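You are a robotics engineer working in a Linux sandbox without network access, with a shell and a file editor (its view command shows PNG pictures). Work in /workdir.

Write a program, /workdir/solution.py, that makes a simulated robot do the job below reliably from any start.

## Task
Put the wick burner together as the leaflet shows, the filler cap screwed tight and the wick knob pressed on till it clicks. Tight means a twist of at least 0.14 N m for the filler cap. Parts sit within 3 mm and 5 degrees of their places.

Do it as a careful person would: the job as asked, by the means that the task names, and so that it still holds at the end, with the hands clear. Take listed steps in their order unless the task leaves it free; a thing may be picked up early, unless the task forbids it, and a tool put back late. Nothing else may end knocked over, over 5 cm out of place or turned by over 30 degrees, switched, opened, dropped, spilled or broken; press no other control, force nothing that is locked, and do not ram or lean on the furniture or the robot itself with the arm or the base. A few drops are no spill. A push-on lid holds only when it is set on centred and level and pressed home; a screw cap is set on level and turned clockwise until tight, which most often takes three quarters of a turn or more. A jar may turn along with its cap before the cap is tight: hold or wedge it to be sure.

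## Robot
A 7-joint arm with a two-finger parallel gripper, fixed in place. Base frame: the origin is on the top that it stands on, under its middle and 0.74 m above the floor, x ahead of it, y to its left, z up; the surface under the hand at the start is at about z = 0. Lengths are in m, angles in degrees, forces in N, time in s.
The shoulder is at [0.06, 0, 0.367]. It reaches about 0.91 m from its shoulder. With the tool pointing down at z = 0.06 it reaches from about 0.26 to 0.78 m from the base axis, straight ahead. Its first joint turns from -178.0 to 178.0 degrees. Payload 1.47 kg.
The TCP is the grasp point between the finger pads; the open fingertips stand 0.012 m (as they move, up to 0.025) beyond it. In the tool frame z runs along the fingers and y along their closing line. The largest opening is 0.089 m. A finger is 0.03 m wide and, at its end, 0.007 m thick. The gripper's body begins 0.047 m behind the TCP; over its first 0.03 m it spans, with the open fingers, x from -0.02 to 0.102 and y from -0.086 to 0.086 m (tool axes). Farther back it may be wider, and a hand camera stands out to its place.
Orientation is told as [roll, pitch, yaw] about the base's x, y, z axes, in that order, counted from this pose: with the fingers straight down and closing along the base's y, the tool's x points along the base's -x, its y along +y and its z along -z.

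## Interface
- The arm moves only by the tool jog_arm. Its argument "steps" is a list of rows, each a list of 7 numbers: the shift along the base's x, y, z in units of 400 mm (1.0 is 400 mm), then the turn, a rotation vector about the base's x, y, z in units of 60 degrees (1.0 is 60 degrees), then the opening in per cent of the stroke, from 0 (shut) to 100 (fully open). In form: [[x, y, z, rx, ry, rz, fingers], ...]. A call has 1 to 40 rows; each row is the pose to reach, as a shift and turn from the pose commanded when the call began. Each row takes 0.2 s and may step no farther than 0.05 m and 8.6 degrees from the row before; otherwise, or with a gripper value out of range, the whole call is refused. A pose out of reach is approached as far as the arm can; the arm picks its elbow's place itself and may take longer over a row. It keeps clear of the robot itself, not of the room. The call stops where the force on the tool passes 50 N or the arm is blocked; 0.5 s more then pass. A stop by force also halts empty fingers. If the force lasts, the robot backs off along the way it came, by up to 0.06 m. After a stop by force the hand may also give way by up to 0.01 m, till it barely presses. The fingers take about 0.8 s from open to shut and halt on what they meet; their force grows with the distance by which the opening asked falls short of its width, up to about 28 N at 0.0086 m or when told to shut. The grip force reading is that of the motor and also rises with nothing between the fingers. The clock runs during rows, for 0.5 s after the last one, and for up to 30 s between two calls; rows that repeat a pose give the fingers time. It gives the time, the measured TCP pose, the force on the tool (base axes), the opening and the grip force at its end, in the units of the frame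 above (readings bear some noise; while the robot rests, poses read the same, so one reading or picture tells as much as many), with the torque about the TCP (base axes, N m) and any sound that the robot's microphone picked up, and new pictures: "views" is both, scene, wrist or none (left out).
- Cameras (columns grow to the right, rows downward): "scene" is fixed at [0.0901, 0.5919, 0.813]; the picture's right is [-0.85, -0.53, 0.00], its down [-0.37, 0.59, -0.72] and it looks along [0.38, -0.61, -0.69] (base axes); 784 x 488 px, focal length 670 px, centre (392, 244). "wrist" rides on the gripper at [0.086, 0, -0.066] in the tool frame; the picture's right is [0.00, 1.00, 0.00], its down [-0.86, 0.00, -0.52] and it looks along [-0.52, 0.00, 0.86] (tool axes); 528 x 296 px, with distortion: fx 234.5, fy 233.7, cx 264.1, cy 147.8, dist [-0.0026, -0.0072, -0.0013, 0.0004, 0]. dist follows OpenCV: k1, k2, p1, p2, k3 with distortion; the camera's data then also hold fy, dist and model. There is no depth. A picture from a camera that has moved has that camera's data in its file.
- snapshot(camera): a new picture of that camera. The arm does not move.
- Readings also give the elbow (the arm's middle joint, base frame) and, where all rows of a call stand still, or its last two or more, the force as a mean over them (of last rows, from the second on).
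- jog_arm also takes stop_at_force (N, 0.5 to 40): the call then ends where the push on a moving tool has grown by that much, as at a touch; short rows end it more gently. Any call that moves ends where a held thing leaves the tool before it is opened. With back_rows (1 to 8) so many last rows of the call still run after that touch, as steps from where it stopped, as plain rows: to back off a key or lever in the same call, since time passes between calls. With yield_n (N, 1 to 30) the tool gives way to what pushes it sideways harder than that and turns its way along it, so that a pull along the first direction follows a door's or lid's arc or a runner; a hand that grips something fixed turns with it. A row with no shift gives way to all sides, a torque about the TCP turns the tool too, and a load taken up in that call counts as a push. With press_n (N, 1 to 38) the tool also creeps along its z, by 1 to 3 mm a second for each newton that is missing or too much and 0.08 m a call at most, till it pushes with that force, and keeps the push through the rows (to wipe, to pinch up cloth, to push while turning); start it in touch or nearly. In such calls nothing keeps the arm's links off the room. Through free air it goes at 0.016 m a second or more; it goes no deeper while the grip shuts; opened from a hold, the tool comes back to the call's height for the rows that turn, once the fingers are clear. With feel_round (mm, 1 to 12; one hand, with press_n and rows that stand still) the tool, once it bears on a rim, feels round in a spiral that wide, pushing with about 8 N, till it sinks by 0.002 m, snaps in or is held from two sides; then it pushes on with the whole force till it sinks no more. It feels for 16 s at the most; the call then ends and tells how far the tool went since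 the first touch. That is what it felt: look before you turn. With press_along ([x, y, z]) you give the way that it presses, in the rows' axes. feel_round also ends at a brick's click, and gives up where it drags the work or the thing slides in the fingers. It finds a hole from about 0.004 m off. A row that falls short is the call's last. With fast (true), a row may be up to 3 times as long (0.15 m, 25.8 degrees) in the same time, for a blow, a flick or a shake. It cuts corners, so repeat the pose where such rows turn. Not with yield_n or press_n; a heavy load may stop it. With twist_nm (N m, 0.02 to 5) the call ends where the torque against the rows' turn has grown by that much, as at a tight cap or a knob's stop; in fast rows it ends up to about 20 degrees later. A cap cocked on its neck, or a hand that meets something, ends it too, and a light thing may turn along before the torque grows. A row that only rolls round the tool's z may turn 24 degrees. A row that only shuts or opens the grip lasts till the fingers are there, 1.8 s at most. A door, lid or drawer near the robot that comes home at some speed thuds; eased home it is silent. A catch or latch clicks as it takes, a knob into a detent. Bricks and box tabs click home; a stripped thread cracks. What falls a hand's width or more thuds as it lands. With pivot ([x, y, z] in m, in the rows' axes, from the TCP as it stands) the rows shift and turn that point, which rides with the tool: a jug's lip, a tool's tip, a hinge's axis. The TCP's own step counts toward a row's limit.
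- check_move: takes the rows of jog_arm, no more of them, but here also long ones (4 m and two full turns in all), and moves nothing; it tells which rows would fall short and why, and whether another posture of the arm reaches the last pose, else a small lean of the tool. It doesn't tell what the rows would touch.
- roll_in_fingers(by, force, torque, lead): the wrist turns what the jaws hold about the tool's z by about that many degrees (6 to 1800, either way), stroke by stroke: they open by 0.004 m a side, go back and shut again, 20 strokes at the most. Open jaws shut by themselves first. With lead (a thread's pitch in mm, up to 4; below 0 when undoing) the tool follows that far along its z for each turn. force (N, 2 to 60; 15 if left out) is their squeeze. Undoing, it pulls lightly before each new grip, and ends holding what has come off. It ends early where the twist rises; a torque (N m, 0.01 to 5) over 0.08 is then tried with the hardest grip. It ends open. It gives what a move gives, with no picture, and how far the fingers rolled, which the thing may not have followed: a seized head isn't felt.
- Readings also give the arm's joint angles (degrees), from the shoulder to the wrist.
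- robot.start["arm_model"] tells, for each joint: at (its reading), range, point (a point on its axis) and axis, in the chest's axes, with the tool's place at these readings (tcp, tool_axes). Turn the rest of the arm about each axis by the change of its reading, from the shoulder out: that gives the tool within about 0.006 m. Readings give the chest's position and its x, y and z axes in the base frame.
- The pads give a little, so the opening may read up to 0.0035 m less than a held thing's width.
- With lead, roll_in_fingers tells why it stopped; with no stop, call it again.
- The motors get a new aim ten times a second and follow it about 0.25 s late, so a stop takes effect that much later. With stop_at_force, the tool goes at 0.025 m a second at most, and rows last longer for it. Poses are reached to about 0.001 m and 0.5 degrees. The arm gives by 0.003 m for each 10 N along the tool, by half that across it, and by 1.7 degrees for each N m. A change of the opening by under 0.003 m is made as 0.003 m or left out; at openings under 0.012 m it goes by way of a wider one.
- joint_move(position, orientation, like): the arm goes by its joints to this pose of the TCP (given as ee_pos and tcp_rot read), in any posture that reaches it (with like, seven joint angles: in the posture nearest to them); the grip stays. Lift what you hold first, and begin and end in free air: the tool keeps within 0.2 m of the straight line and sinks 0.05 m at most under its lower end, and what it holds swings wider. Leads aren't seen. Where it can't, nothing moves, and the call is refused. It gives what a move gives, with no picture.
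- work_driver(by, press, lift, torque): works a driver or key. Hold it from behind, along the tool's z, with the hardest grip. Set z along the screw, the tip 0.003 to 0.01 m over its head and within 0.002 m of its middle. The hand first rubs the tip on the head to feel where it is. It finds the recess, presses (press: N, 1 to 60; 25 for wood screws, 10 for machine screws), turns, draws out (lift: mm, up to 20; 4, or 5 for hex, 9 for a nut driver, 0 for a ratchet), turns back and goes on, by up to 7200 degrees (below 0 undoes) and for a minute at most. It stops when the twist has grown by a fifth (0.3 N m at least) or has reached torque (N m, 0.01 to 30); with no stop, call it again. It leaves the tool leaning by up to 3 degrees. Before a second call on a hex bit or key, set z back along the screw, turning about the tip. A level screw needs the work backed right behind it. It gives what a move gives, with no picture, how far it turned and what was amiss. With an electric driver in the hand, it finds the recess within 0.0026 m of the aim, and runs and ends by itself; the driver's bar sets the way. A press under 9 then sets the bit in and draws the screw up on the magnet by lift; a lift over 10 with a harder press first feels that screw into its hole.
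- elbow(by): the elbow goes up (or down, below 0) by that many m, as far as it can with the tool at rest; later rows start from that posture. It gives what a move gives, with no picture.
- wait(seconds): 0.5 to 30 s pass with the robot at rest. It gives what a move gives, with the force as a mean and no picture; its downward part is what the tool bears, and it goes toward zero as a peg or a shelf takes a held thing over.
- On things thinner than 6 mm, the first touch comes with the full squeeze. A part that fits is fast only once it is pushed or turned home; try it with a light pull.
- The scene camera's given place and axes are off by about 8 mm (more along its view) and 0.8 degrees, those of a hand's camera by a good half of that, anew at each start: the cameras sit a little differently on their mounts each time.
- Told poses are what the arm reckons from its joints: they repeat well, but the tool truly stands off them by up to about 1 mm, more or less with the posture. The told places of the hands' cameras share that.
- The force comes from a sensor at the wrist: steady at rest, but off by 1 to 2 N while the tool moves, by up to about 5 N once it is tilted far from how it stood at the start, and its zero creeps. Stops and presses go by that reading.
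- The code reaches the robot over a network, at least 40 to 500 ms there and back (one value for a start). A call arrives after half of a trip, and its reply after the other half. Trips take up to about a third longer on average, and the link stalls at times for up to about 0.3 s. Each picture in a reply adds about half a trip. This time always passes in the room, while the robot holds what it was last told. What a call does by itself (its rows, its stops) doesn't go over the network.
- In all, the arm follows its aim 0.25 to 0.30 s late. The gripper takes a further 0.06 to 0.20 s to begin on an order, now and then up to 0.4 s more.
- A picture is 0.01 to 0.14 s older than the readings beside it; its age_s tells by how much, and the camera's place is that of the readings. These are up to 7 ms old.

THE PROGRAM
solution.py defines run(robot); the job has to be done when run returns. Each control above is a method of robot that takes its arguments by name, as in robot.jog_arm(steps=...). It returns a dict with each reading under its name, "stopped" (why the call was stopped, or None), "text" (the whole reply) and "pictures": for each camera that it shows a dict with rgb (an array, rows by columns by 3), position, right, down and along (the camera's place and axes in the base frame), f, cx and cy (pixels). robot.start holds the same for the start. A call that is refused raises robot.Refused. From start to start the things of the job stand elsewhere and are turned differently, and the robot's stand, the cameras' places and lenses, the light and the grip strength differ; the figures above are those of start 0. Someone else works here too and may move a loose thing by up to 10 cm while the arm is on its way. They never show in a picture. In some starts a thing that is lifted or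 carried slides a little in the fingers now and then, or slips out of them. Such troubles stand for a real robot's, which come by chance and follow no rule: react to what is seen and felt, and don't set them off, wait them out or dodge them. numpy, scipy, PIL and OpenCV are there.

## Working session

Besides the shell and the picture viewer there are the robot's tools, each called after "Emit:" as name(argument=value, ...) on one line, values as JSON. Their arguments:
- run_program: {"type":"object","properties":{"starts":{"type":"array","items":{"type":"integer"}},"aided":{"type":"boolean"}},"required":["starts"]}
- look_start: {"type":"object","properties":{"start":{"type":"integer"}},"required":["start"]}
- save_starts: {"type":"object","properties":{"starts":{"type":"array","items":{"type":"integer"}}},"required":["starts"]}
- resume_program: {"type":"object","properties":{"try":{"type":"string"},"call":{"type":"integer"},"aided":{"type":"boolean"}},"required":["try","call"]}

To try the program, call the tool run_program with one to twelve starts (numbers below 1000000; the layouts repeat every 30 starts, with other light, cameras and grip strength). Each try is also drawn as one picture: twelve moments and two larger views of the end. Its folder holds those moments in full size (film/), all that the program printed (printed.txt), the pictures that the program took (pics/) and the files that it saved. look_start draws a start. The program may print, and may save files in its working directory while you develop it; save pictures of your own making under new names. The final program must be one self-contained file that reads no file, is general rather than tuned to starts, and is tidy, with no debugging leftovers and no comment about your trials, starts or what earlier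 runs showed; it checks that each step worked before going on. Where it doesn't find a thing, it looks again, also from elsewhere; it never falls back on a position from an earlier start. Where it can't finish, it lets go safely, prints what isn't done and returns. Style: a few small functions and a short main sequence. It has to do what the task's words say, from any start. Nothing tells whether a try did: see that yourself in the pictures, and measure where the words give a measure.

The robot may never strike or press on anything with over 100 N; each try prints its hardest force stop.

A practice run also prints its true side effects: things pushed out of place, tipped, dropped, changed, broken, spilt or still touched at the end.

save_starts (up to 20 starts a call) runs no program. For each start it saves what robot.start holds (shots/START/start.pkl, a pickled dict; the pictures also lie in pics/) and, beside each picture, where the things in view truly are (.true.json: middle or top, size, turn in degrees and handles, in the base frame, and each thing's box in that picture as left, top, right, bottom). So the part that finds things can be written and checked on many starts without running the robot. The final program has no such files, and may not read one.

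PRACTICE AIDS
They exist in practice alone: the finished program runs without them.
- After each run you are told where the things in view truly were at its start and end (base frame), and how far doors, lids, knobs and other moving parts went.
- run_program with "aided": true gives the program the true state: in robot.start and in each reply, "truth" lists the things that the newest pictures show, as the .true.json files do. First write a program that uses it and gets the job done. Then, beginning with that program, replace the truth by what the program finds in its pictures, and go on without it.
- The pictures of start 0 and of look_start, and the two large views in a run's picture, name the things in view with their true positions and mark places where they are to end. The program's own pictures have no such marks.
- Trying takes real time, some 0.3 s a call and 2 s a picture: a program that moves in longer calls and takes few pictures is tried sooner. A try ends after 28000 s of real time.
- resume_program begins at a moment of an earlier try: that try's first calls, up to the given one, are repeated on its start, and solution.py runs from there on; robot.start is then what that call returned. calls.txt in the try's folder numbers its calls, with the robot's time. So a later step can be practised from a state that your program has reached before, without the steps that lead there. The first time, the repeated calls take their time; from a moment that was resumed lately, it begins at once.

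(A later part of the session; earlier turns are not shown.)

View /workdir/tmp/sheet0.png

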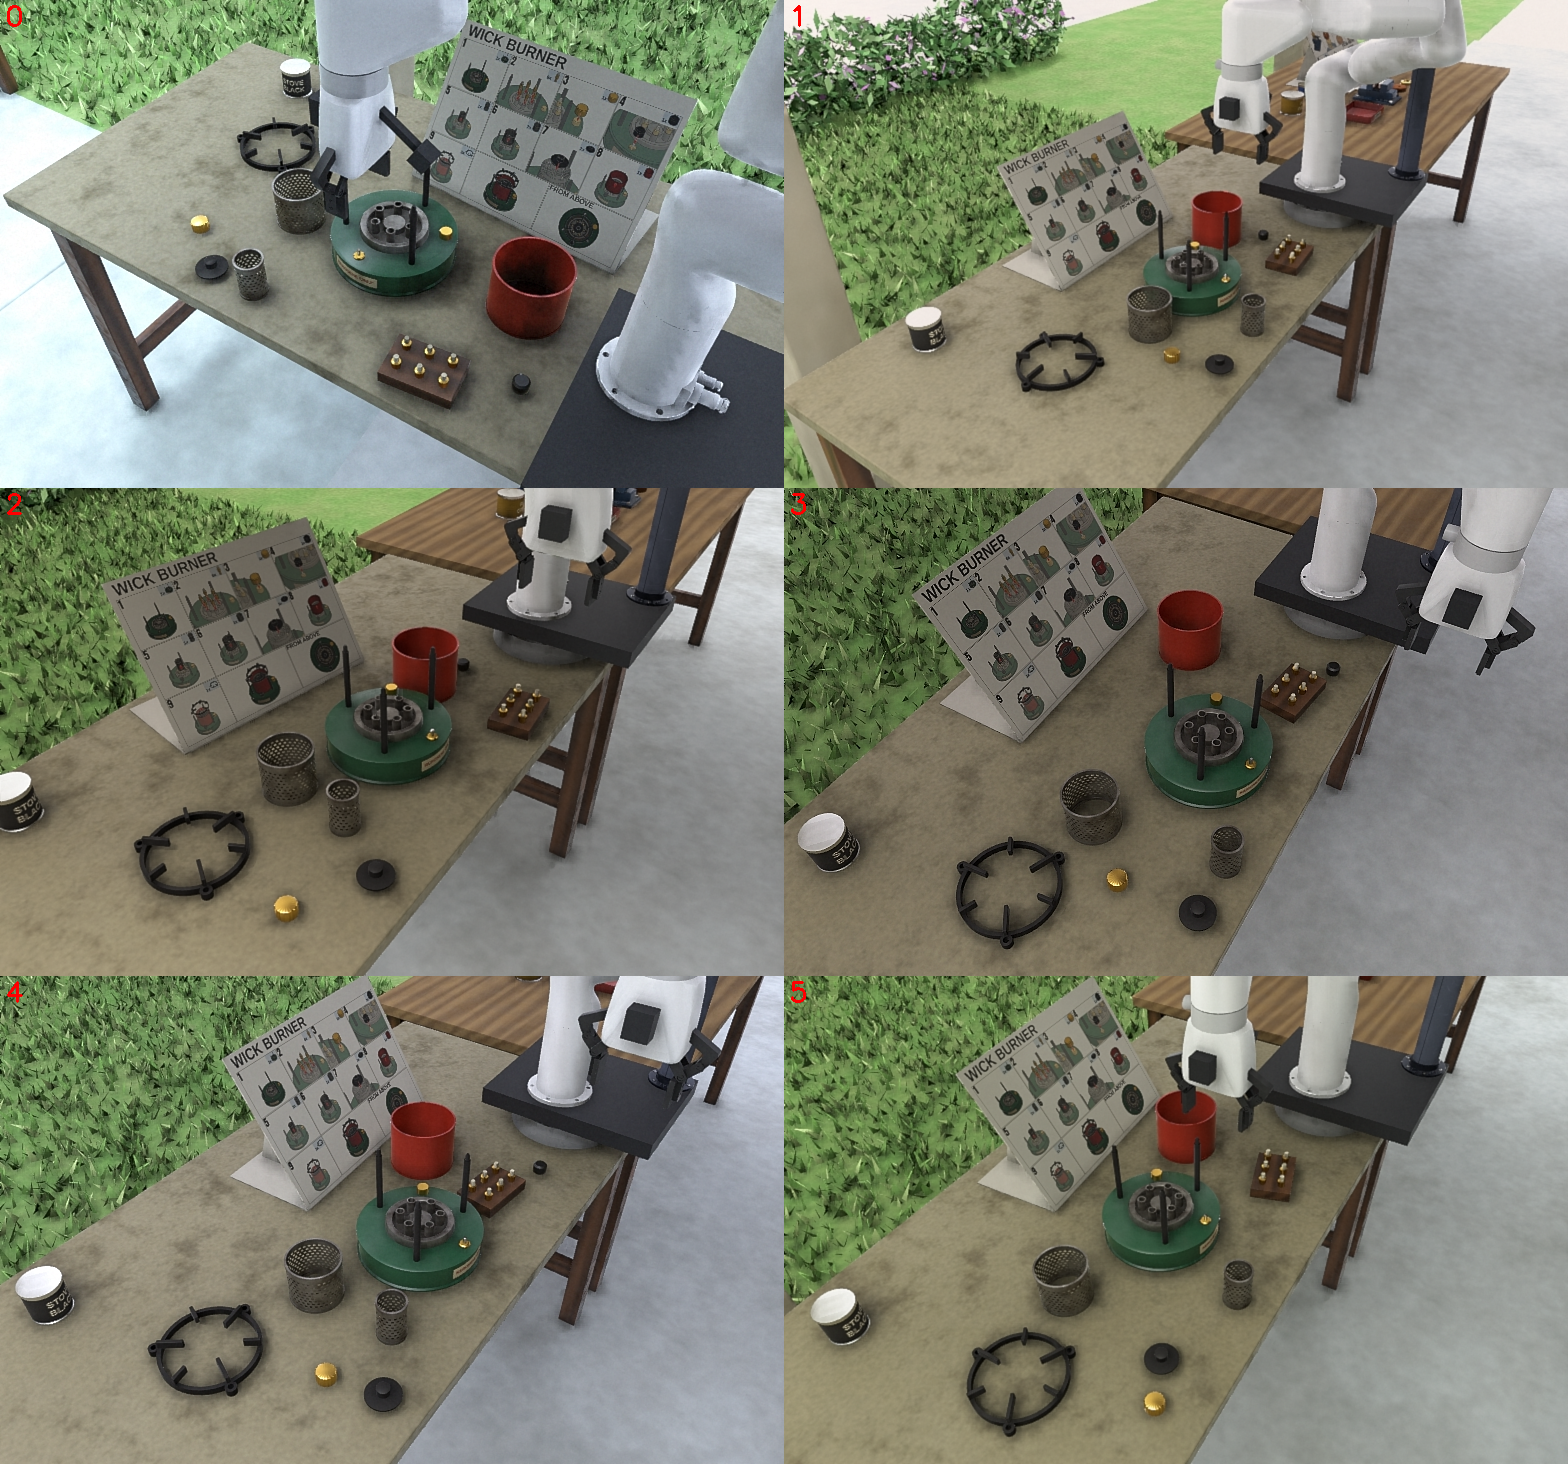

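View /workdir/tmp/sheet1.png

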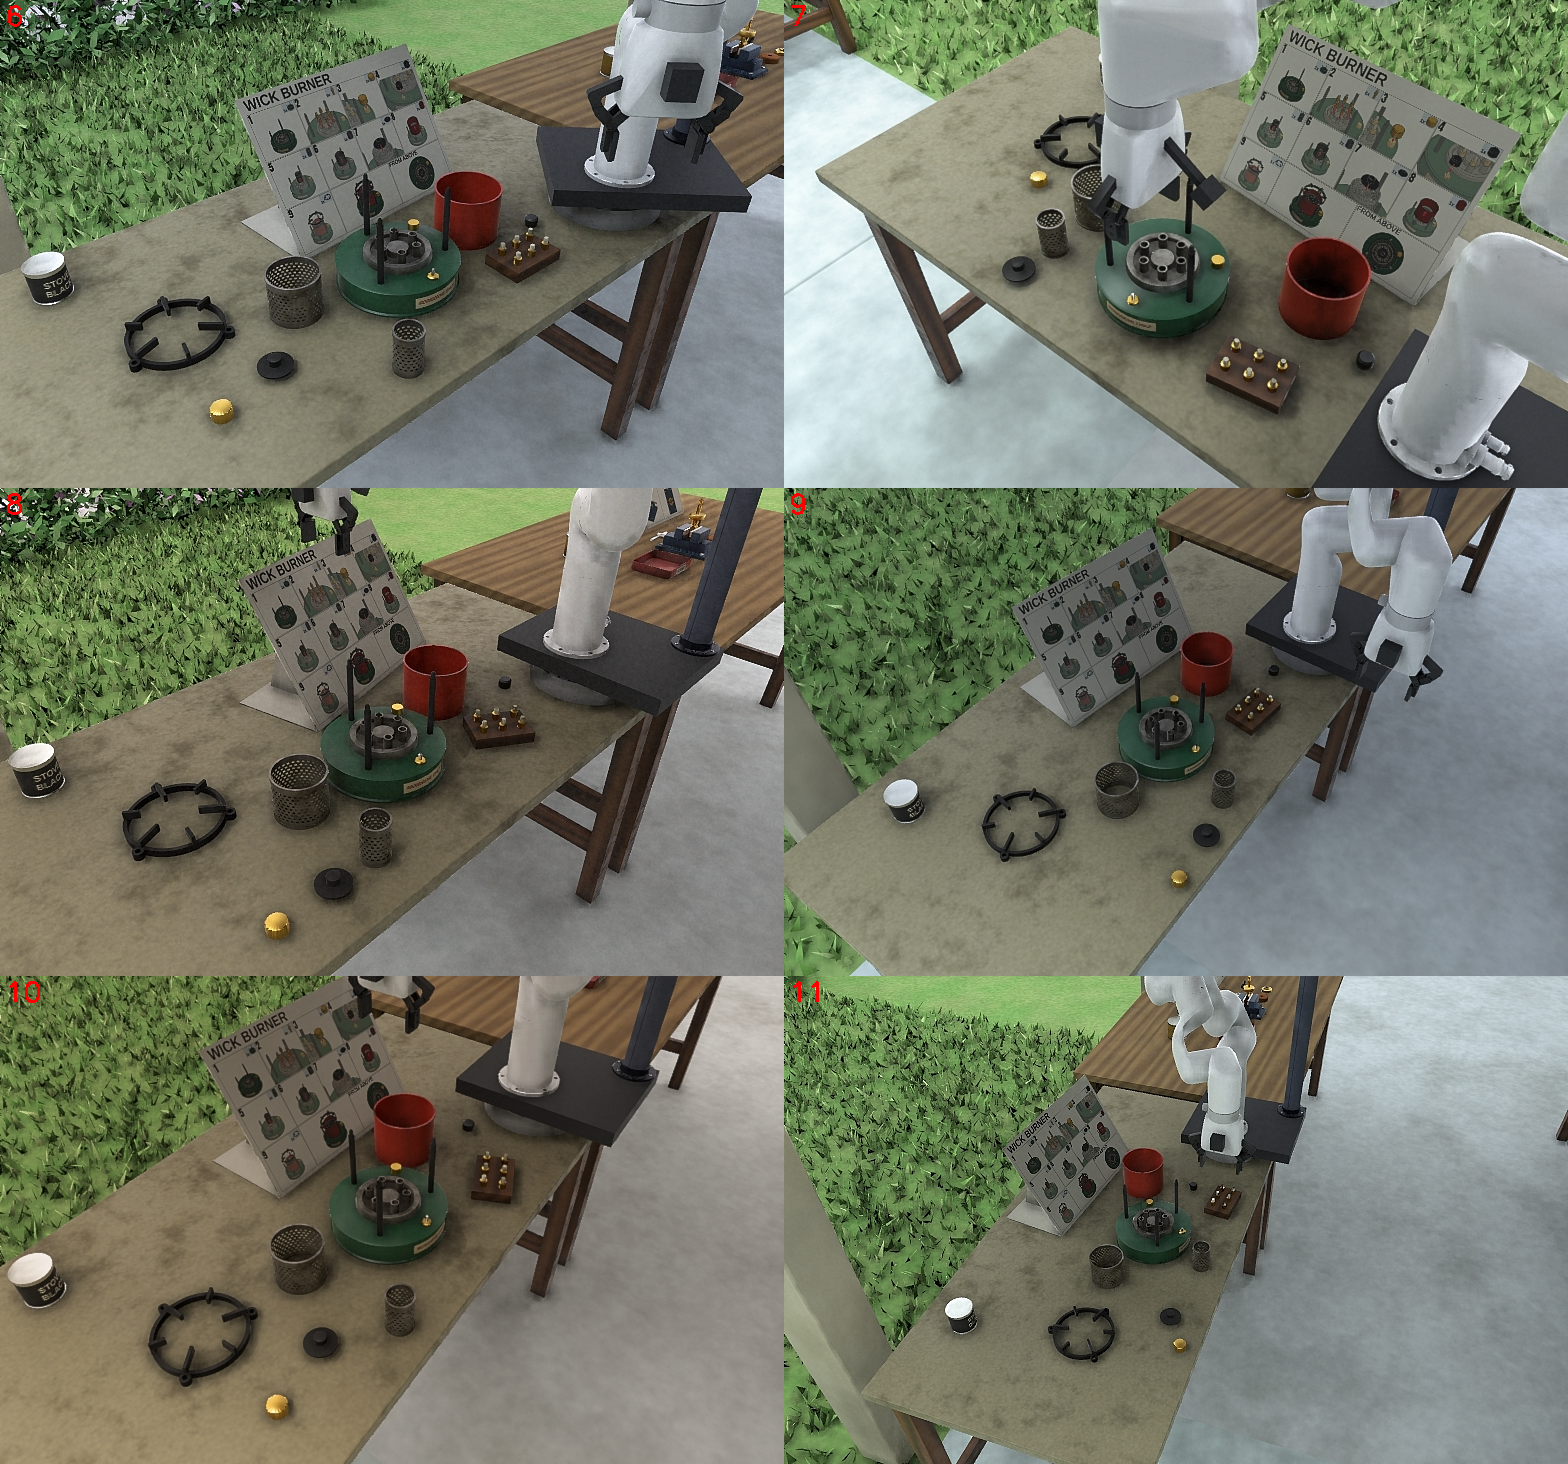

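View /workdir/tmp/sheet2.png

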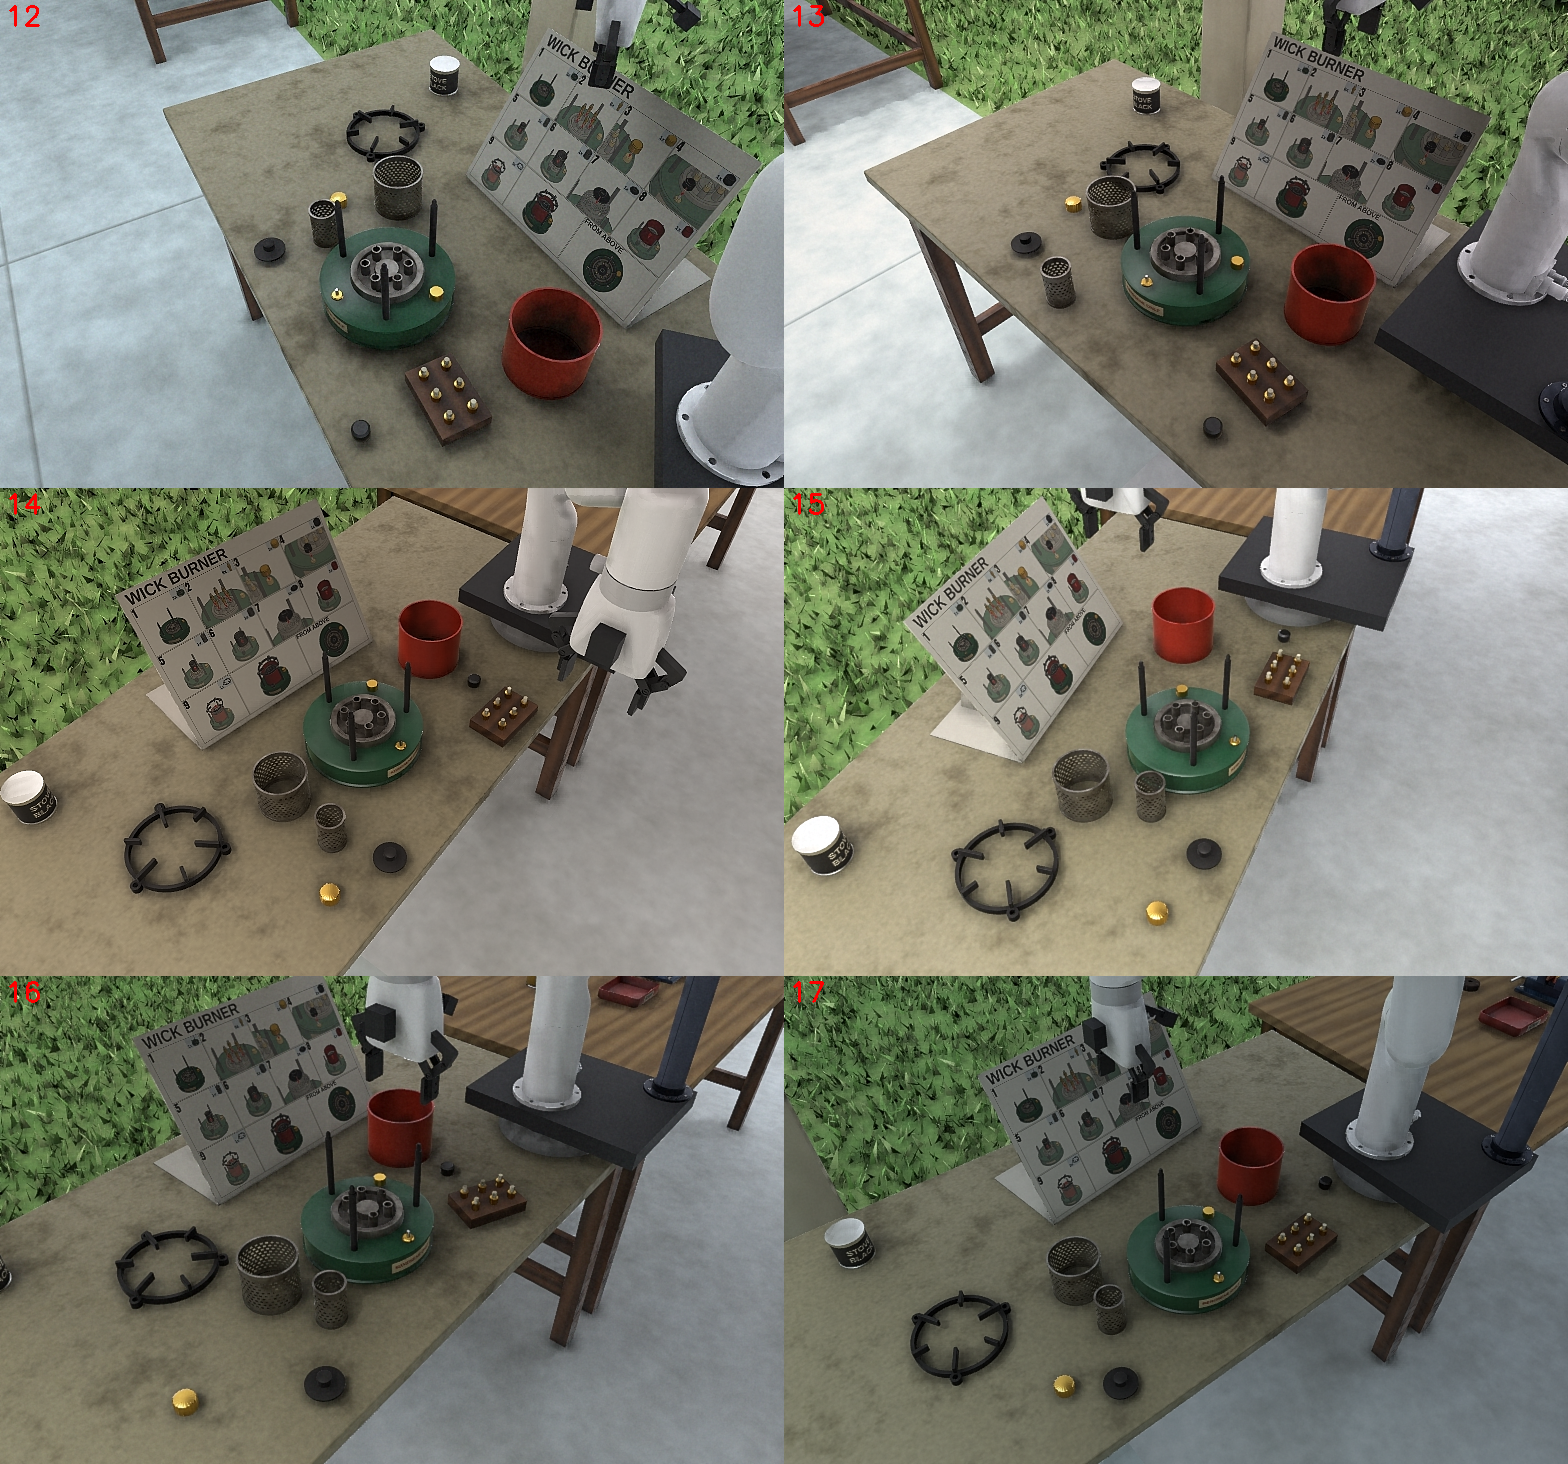

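View /workdir/tmp/sheet3.png

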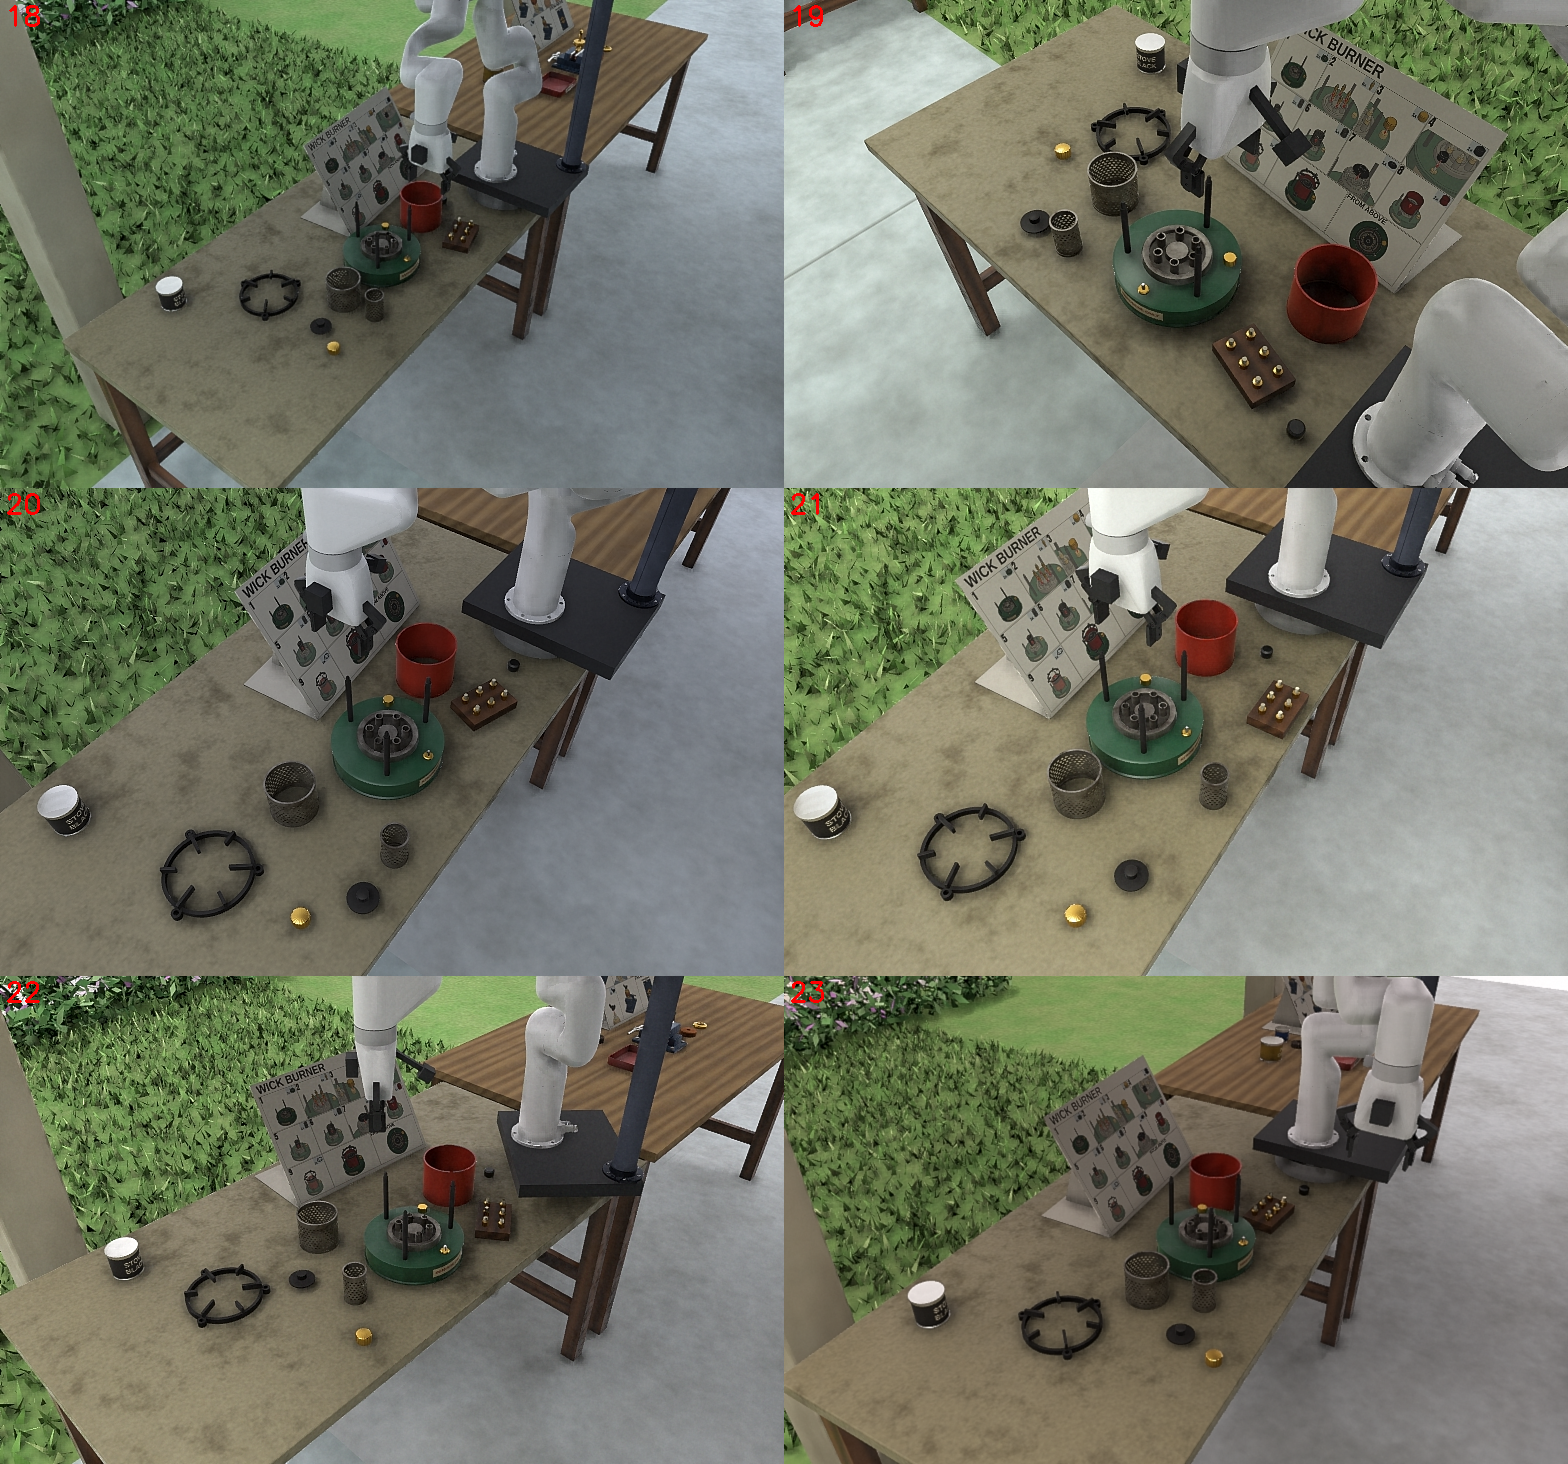

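View /workdir/tmp/sheet4.png

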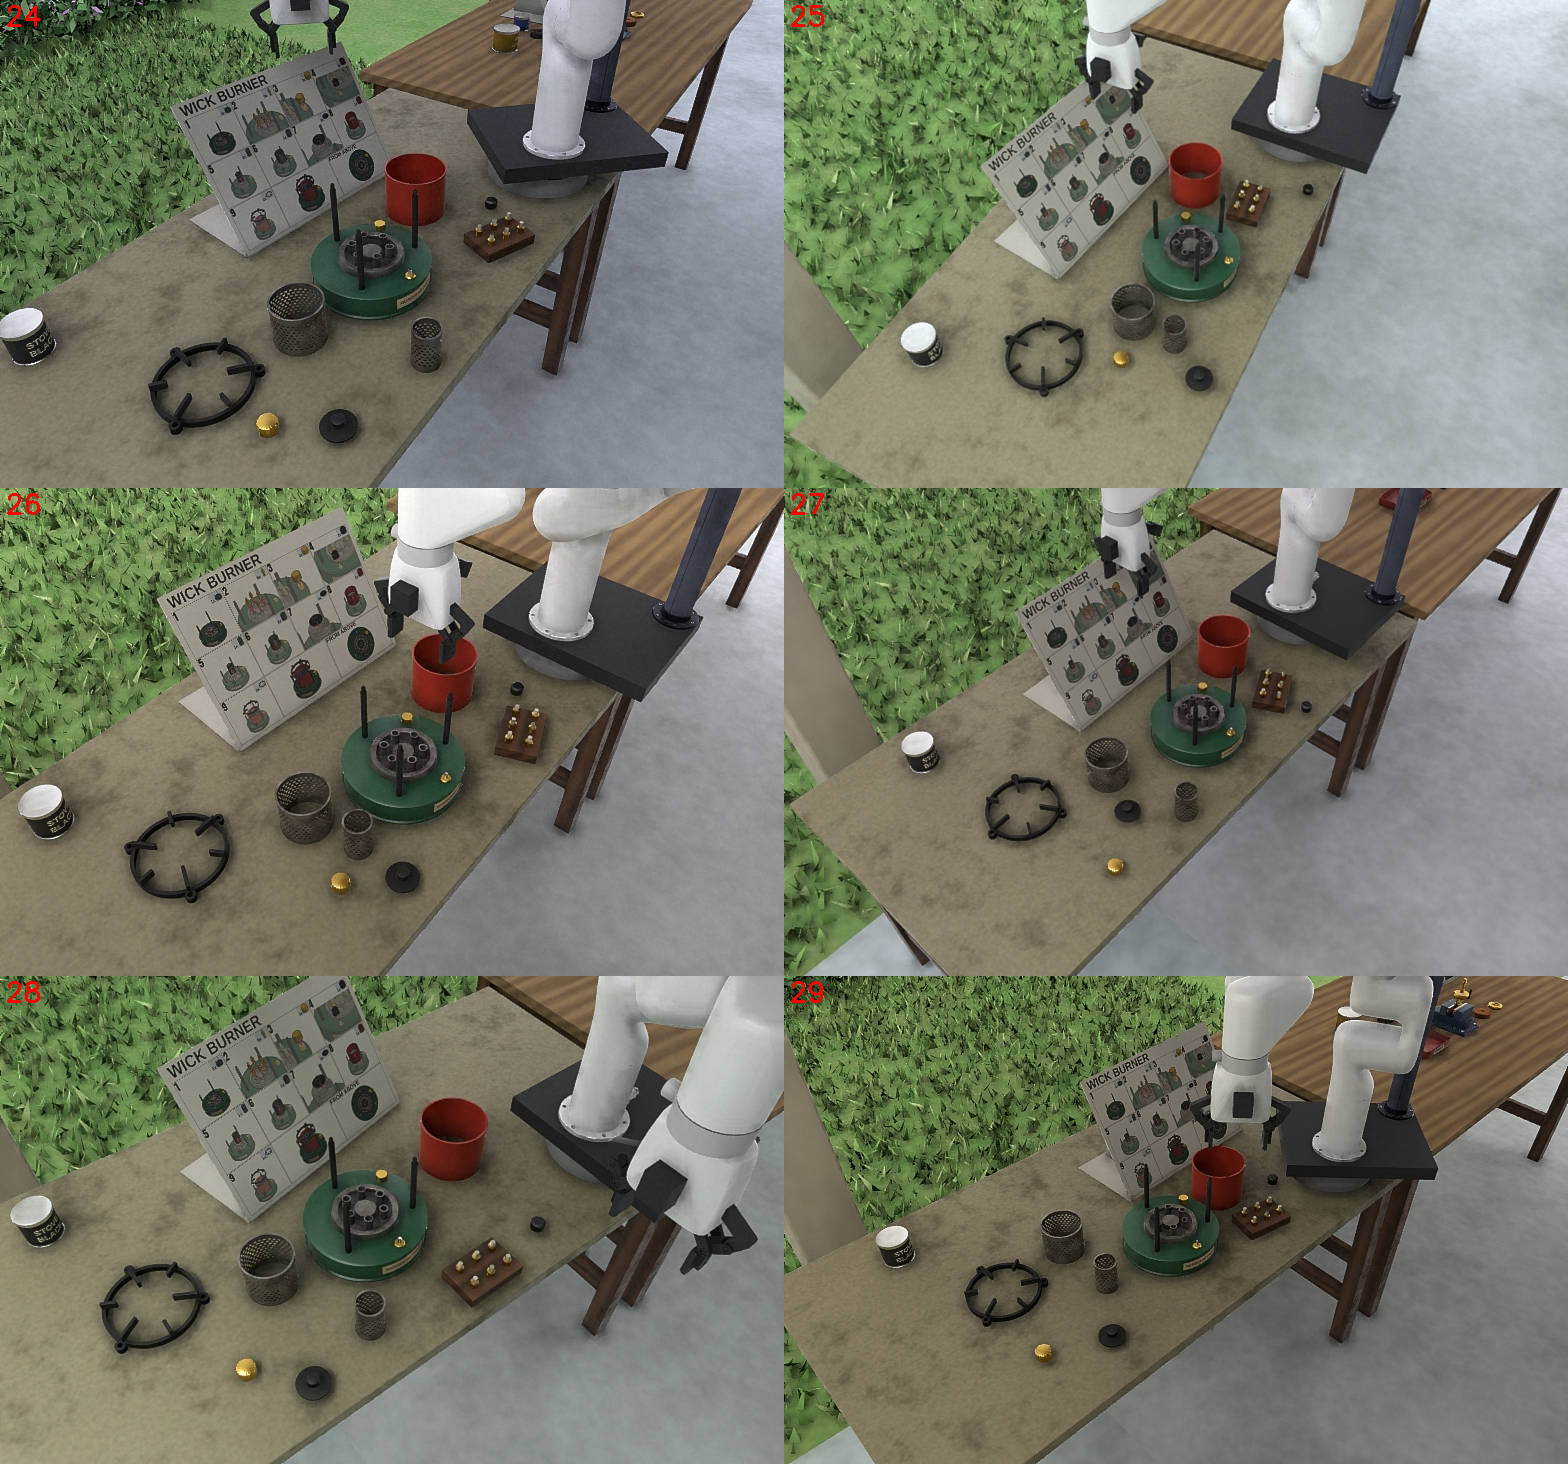

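```bash
cd /workdir && python3 - <<'EOF'
import json,pickle,numpy as np
names=['stove tank','wick holder','wick knob','filler cap','narrow burner sleeve','wide burner sleeve','flame spreader','wind shield','pan support']
print(names)
for i in range(30):
    t=json.load(open(f'/workdir/shots/{i}/pics/000_scene.true.json'))['things']+json.load(open(f'/workdir/shots/{i}/pics/000_wrist.true.json'))['things']
    D={x['name']:x for x in t}
    s=''
    for n in names:
        if n in D:
            c=D[n]['centre']; s+=' %.2f/%4.0f'%(np.hypot(c[0],c[1]),np.degrees(np.arctan2(c[1],c[0])))
        else: s+='     -    '
    print('%2d'%i,s, D['pan support']['yaw'], set(D)-set(names)-{'stove wick'})
EOF
```

```text
['stove tank', 'wick holder', 'wick knob', 'filler cap', 'narrow burner sleeve', 'wide burner sleeve', 'flame spreader', 'wind shield', 'pan support']
 0  0.51/ -12 0.34/  14 0.21/   9 0.82/   1 0.65/   7 0.69/  -8 0.74/   7 0.28/ -23 0.89/ -16 164.0 set()
 1  0.52/ -10 0.30/   7 0.24/ -15 0.73/   0 0.58/   9 0.69/  -7 0.71/   7 0.33/ -31 0.88/ -12 151.0 set()
 2  0.50/  -8 0.31/  15 0.22/ -22 0.86/   2 0.69/  -1 0.68/ -11 0.75/   7 0.33/ -20 0.87/ -11 -152.0 set()
 3  0.50/  -4 0.29/   6 0.21/  20 0.77/  -3 0.67/   8 0.71/ -10 0.76/   7 0.34/ -36 0.88/ -11 -173.0 set()
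 4  0.51/  -4 0.31/  -1 0.20/  11 0.80/   0 0.68/   3 0.69/  -9 0.79/   6 0.34/ -30 0.88/ -11 -143.0 set()
 5  0.52/ -12 0.28/   2     -     0.81/   5 0.58/   8 0.73/ -13 0.74/   3 0.34/ -36 0.89/  -9 -178.0 {'leaflet'}
 6  0.49/ -54 0.29/ -40 0.19/ -57 0.87/ -46 0.62/ -37 0.68/ -56 0.76/ -48 0.31/ -65 0.86/ -59 124.0 set()
 7  0.51/  -5 0.30/   3 0.21/ -31 0.85/  -6 0.70/   1 0.70/  -8 0.71/   7 0.33/ -29 0.89/ -15 -165.0 set()
 8  0.52/  -9     -     0.18/ -31 0.85/   5 0.67/   5 0.69/  -7 0.75/   5 0.34/ -27 0.86/ -14 172.0 {'leaflet'}
 9  0.51/ -12 0.30/  -0 0.16/ -12 0.76/   9 0.55/   8 0.69/  -8 0.65/   9 0.31/ -30 0.87/ -15 171.0 set()
10  0.50/  -7 0.29/   9 0.18/ -27 0.89/   2 0.68/   7 0.69/  -9 0.77/   1 0.33/ -28 0.88/ -11 -178.0 {'leaflet'}
11  0.51/ -10 0.31/  11 0.27/ -10 0.85/   7 0.57/   7 0.70/ -12 0.77/   4 0.36/ -33 0.89/  -9 -168.0 set()
12  0.56/ -17     -     0.50/   9 0.76/ -27 0.72/ -21 0.69/ -33 0.78/ -15 0.29/ -21 0.87/ -41 120.0 {'leaflet'}
13  0.52/  30     -     0.50/  62 0.79/  20 0.72/  37 0.69/  21 0.82/  29 0.29/  34 0.74/   7 -170.0 {'leaflet'}
14  0.51/ -10 0.32/  16 0.26/  -1 0.78/   5 0.70/   0 0.69/  -9 0.68/   8 0.28/ -26 0.88/ -13 155.0 set()
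15  0.52/  -3 0.29/  13 0.16/  10 0.83/   5 0.67/  -2 0.70/ -11 0.71/   7 0.30/ -31 0.87/ -12 -169.0 {'leaflet'}
16  0.50/  -7 0.31/   8 0.28/ -14 0.89/  -2 0.66/   1 0.69/  -7 0.76/   7 0.33/ -35 0.79/ -19 169.0 {'leaflet'}
17  0.50/  -5 0.30/   9 0.15/ -14 0.79/   2 0.67/  -2 0.68/ -11 0.73/   6 0.30/ -27 0.89/ -10 -149.0 {'leaflet'}
18  0.51/ -11 0.29/   5 0.21/ -32 0.83/   1 0.68/   1 0.69/  -7 0.79/  -5 0.31/ -23 0.83/ -18 -172.0 set()
19  0.50/  -6 0.30/  -1 0.19/  10 0.88/  -7 0.68/   3 0.71/  -8 0.76/   3 0.32/ -31 0.85/ -17 -179.0 set()
20  0.51/  -7 0.29/   5 0.16/   8 0.85/   1 0.67/   6 0.71/ -11 0.77/   6 0.31/ -22 0.89/ -11 159.0 {'leaflet'}
21  0.52/ -10 0.35/  16 0.20/   2 0.87/   1 0.58/   9 0.70/  -9 0.77/   4 0.29/ -21 0.89/ -13 169.0 {'leaflet'}
22  0.49/  41 0.29/  50 0.17/   8 0.75/  50 0.67/  43 0.64/  25 0.73/  34 0.30/  18 0.88/  30 -141.0 {'leaflet'}
23  0.51/  -8 0.31/  -1 0.17/   9 0.79/   7 0.66/   1 0.70/  -9 0.76/   1 0.34/ -27 0.87/ -14 -166.0 set()
24  0.52/ -55     -     0.19/ -51 0.84/ -46 0.62/ -36 0.69/ -53 0.79/ -40 0.31/ -73 0.86/ -56 125.0 {'leaflet'}
25  0.51/  -6 0.30/  -2 0.21/  28 0.79/  -5 0.71/   0 0.71/  -8 0.76/   6 0.34/ -26 0.88/ -15 -177.0 {'leaflet'}
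26  0.51/  -5 0.30/  13 0.19/  -1 0.74/   1 0.67/  -1 0.69/  -9 0.67/   7 0.31/ -23 0.89/ -15 -148.0 {'leaflet'}
27  0.50/   7 0.31/  22 0.34/  37 0.88/  11 0.70/  15 0.72/  -0 0.77/   7 0.27/ -10 0.89/  -5 152.0 {'leaflet'}
28  0.51/ -11 0.41/  13 0.26/  16 0.80/   1 0.61/   6 0.69/  -9 0.74/   7 0.30/ -30 0.88/ -12 -178.0 set()
29  0.49/ -53 0.29/ -40 0.17/ -63 0.87/ -45 0.68/ -50 0.71/ -62 0.75/ -41 0.31/ -66 0.86/ -58 138.0 set()
```

```bash
cd /workdir && python3 - <<'EOF'
import cv2,numpy as np
im=cv2.imread('shots/12/pics/000_scene.png')
c=im[20:340,460:784]
cv2.imwrite('tmp/a.png',cv2.resize(c,None,fx=4,fy=4,interpolation=cv2.INTER_CUBIC))
EOF
```

```text
(no output)
```

View /workdir/tmp/a.png

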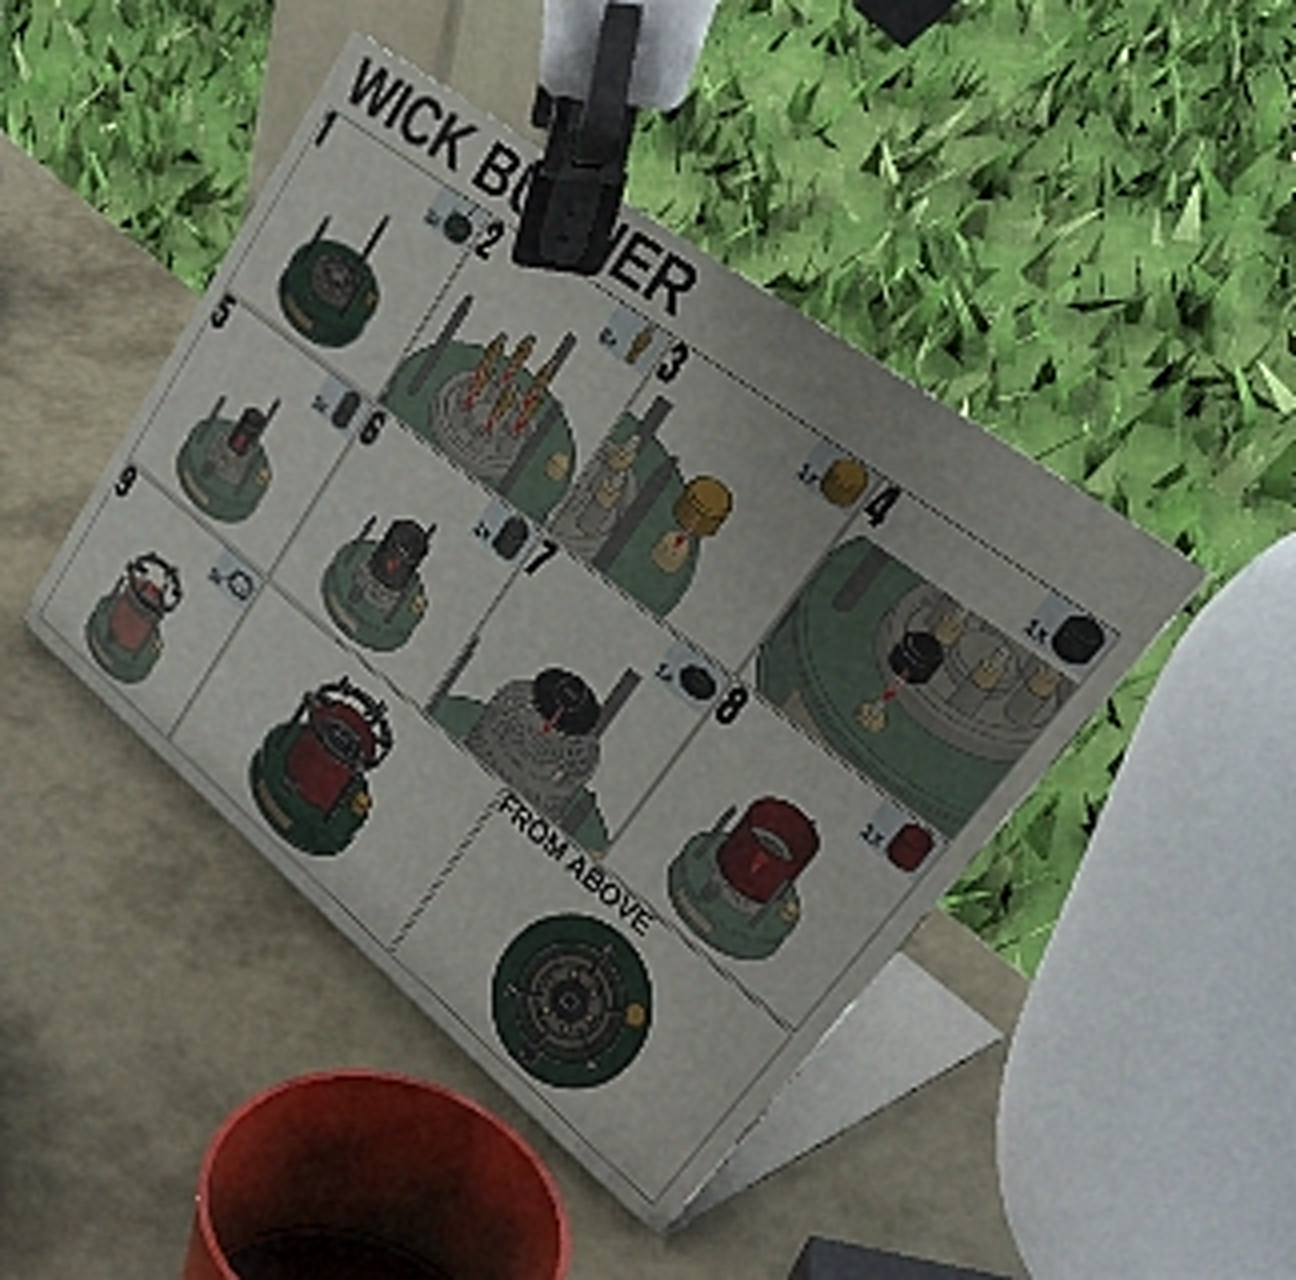

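```bash
cd /workdir && mkdir -p dev && cat > dev/base.py <<'EOF'
import numpy as np, cv2, pickle, time
from scipy.spatial.transform import Rotation as Rot
R0=np.diag([-1.,1,-1])
def rot(yaw=0,pitch=0,roll=0):
    return Rot.from_euler('xyz',[roll,pitch,yaw],degrees=True).as_matrix()@R0
class Arm:
    def __init__(s,robot):
        s.r=robot; s.last=robot.start; s.p=np.array(robot.start['ee_pos']); s.R=s.rmeas(); s.g=100; s.log=[]
    def rmeas(s):
        return Rot.from_euler('xyz',s.last['tcp_rot'],degrees=True).as_matrix()@R0
    def sync(s):
        s.p=np.array(s.last['ee_pos']); s.R=s.rmeas()
    def rows(s,p,R,g,step=0.04,ang=8,hold=0):
        d=np.array(p)-s.p; w=Rot.from_matrix(R@s.R.T).as_rotvec(degrees=True)
        n=int(max(1,np.ceil(np.linalg.norm(d)/step),np.ceil(np.linalg.norm(w)/ang)))
        r=[[*(d*k/n/0.4),*(w*k/n/60),g] for k in range(1,n+1)]
        return [[float(v) for v in x] for x in r+[r[-1]]*hold]
    def go(s,p=None,R=None,g=None,step=0.04,ang=8,hold=0,**kw):
        p=s.p if p is None else np.array(p,float); R=s.R if R is None else R; g=s.g if g is None else g
        s.last=s.r.jog_arm(steps=s.rows(p,R,g,step,ang,hold),**kw); s.g=g
        if s.last['stopped']: print('STOP',s.last['stopped']); s.sync()
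        else: s.p=p; s.R=R
        return s.last
    def check(s,p,R):
        d=np.array(p)-s.p; w=Rot.from_matrix(R@s.R.T).as_rotvec(degrees=True)
        return s.r.check_move(steps=[[float(v) for v in [*(d/0.4),*(w/60),s.g]]])
    def keep(s,tag=''):
        s.log.append((tag,s.last)); pickle.dump(s.log,open('log.pkl','wb'))
def things(rep):
    D={}
    for t in rep['truth']['things'] if isinstance(rep['truth'],dict) else rep['truth']:
        D.setdefault(t['name'],[]).append(t)
    return D
EOF
cat > dev/e1.py <<'EOF'
def run(robot):
    a=Arm(robot); print(robot.start['truth'])
    c=np.array([0.501,-0.11,0])
    for yaw in (0,60,120,-0,-60):
        R=rot(yaw)
        a.go(c+[0,0,0.22]+R[:,0]*0.02,R,views='wrist'); a.keep('tank'); print(a.last['text'])
    # low side views
    a.go([0.40,-0.05,0.22],rot(-30,0),views='both'); a.keep('tank2')
    a.go([0.335,0.083,0.12],rot(0),views='wrist'); a.keep('wicks'); print(a.last['text'])
    a.go([0.335,0.083,0.075],rot(0),g=30,views='both',hold=3); a.keep('wicks'); print(a.last['text'])
    a.go([0.335,0.083,0.25],rot(0),g=100)
    for p,R in (([0.205,0.031,0.015],rot(0)),([0.205,0.031,0.015],rot(0,20)),([0.205,0.031,0.015],rot(180,0)),([0.822,0.021,0.012],rot(0)),([0.822,0.021,0.012],rot(0,-20)),([0.89,0.021,0.012],rot(0,-40))):
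        print(p,a.check(p,R))
    a.go([0.40,-0.15,0.3],rot(-90,0))
    a.go([0.40,-0.22,0.25],rot(-90,-30),views='both'); a.keep('leaflet'); print(a.last['text'])
    a.go([0.33,-0.22,0.25],rot(-90,-30),views='wrist'); a.keep('leaflet')
    print(a.last['truth'])
EOF
cat dev/base.py dev/e1.py > solution.py
```

```text
(no output)
```

Emit:
run_program(starts=[0], aided=true)

```text
start 0: the program ran to its end; ended at 24 s after 18 calls; force stops 0; side effects: none; picture: runs/004_start0/film.png
truly, at the start (base frame, m): stove tank middle [0.501, -0.11, 0.086], turned 171.0 degrees; stove wick middle [0.367, 0.105, 0.025], turned -174.0 degrees; stove wick middle [0.331, 0.101, 0.025], turned -174.0 degrees; stove wick middle [0.295, 0.097, 0.025], turned -174.0 degrees; stove wick middle [0.371, 0.069, 0.025], turned -174.0 degrees; stove wick middle [0.335, 0.065, 0.025], turned -174.0 degrees; stove wick middle [0.299, 0.061, 0.025], turned -174.0 degrees; narrow burner sleeve middle [0.647, 0.085, 0.036], turned -175.0 degrees; flame spreader middle [0.733, 0.088, 0.012], turned -157.0 degrees; wide burner sleeve middle [0.687, -0.095, 0.039], turned -179.0 degrees; wind shield middle [0.258, -0.111, 0.049], turned 175.0 degrees; pan support middle [0.851, -0.244, 0.013], turned 164.0 degrees; filler cap middle [0.822, 0.021, 0.009], turned -162.0 degrees; wick knob middle [0.205, 0.031, 0.011], turned -149.0 degrees; wick holder middle [0.333, 0.083, 0.011], turned -174.0 degrees
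truly, at the end (base frame, m): stove tank middle [0.501, -0.11, 0.086], turned 171.0 degrees; stove wick middle [0.367, 0.105, 0.025], turned -174.0 degrees; stove wick middle [0.331, 0.101, 0.025], turned -174.0 degrees; stove wick middle [0.295, 0.097, 0.025], turned -174.0 degrees; stove wick middle [0.371, 0.069, 0.025], turned -174.0 degrees; stove wick middle [0.335, 0.065, 0.025], turned -174.0 degrees; stove wick middle [0.299, 0.061, 0.025], turned -174.0 degrees; narrow burner sleeve middle [0.647, 0.085, 0.036], turned -175.0 degrees; flame spreader middle [0.733, 0.088, 0.012], turned -157.0 degrees; wide burner sleeve middle [0.687, -0.095, 0.039], turned -179.0 degrees; wind shield middle [0.258, -0.111, 0.049], turned 175.0 degrees; pan support middle [0.851, -0.244, 0.013], turned 164.0 degrees; filler cap middle [0.822, 0.021, 0.009], turned -162.0 degrees; wick knob middle [0.205, 0.031, 0.011], turned -149.0 degrees; leaflet middle [0.359, -0.372, 0.133], turned 173.0 degrees; wick holder middle [0.333, 0.083, 0.011], turned -174.0 degrees
.1]
elbow: [-0.001, -0.28, 0.4471]
joints allow a turn about the tool's z of: [140.0, -200.0]
chest position: [-0.0002, 0.0001, 0.3671]
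chest axes: [[1.0, 0.0, 0.0], [0.0, 1.0, 0.0], [0.0, 0.0, 1.0]]
[{'name': 'stove tank', 'centre': [0.501, -0.11, 0.086], 'size': [0.21, 0.21, 0.172], 'yaw': 171.0, 'tilt': 0, 'foot_top_z': [0.0, 0.172]}, {'name': 'stove wick', 'centre': [0.367, 0.105, 0.025], 'size': [0.014, 0.014, 0.042], 'yaw': -174.0, 'tilt': 0, 'foot_top_z': [0.004, 0.046]}, {'name': 'stove wick', 'centre': [0.331, 0.101, 0.025], 'size': [0.014, 0.014, 0.042], 'yaw': -174.0, 'tilt': 0, 'foot_top_z': [0.004, 0.046]}, {'name': 'stove wick', 'centre': [0.295, 0.097, 0.025], 'size': [0.014, 0.014, 0.042], 'yaw': -174.0, 'tilt': 0, 'foot_top_z': [0.004, 0.046]}, {'name': 'stove wick', 'centre': [0.371, 0.069, 0.025], 'size': [0.014, 0.014, 0.042], 'yaw': -174.0, 'tilt': 0, 'foot_top_z': [0.004, 0.046]}, {'name': 'stove wick', 'centre': [0.335, 0.065, 0.025], 'size': [0.014, 0.014, 0.042], 'yaw': -174.0, 'tilt': 0, 'foot_top_z': [0.004, 0.046]}, {'name': 'stove wick', 'centre': [0.299, 0.061, 0.025], 'size': [0.014, 0.014, 0.042], 'yaw': -174.0, 'tilt': 0, 'foot_top_z': [0.004, 0.046]}, {'name': 'narrow burner sleeve', 'centre': [0.647, 0.085, 0.036], 'size': [0.049, 0.049, 0.072], 'yaw': -175.0, 'tilt': 0, 'foot_top_z': [0.0, 0.072]}, {'name': 'flame spreader', 'centre': [0.733, 0.088, 0.012], 'size': [0.054, 0.054, 0.024], 'yaw': -157.0, 'tilt': 0, 'foot_top_z': [0.0, 0.024]}, {'name': 'wide burner sleeve', 'centre': [0.687, -0.095, 0.039], 'size': [0.09, 0.09, 0.078], 'yaw': -179.0, 'tilt': 0, 'foot_top_z': [0.0, 0.078]}, {'name': 'wind shield', 'centre': [0.258, -0.111, 0.049], 'size': [0.125, 0.125, 0.098], 'yaw': 175.0, 'tilt': 0, 'foot_top_z': [0.0, 0.098]}, {'name': 'pan support', 'centre': [0.851, -0.244, 0.013], 'size': [0.159, 0.165, 0.026], 'yaw': 164.0, 'tilt': 0, 'foot_top_z': [0.0, 0.026]},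 {'name': 'filler cap', 'centre': [0.822, 0.021, 0.009], 'size': [0.031, 0.03, 0.018], 'yaw': -162.0, 'tilt': 0, 'foot_top_z': [0.0, 0.018]}, {'name': 'wick knob', 'centre': [0.205, 0.031, 0.011], 'size': [0.026, 0.026, 0.021], 'yaw': -149.0, 'tilt': 0, 'foot_top_z': [0.0, 0.021]}, {'name': 'leaflet', 'centre': [0.359, -0.372, 0.133], 'size': [0.42, 0.193, 0.265], 'yaw': 173.0, 'tilt': 0, 'foot_top_z': [0.0, 0.265]}, {'name': 'wick holder', 'centre': [0.333, 0.083, 0.011], 'size': [0.112, 0.076, 0.022], 'yaw': -174.0, 'tilt': 0, 'foot_top_z': [0.0, 0.022]}]
```

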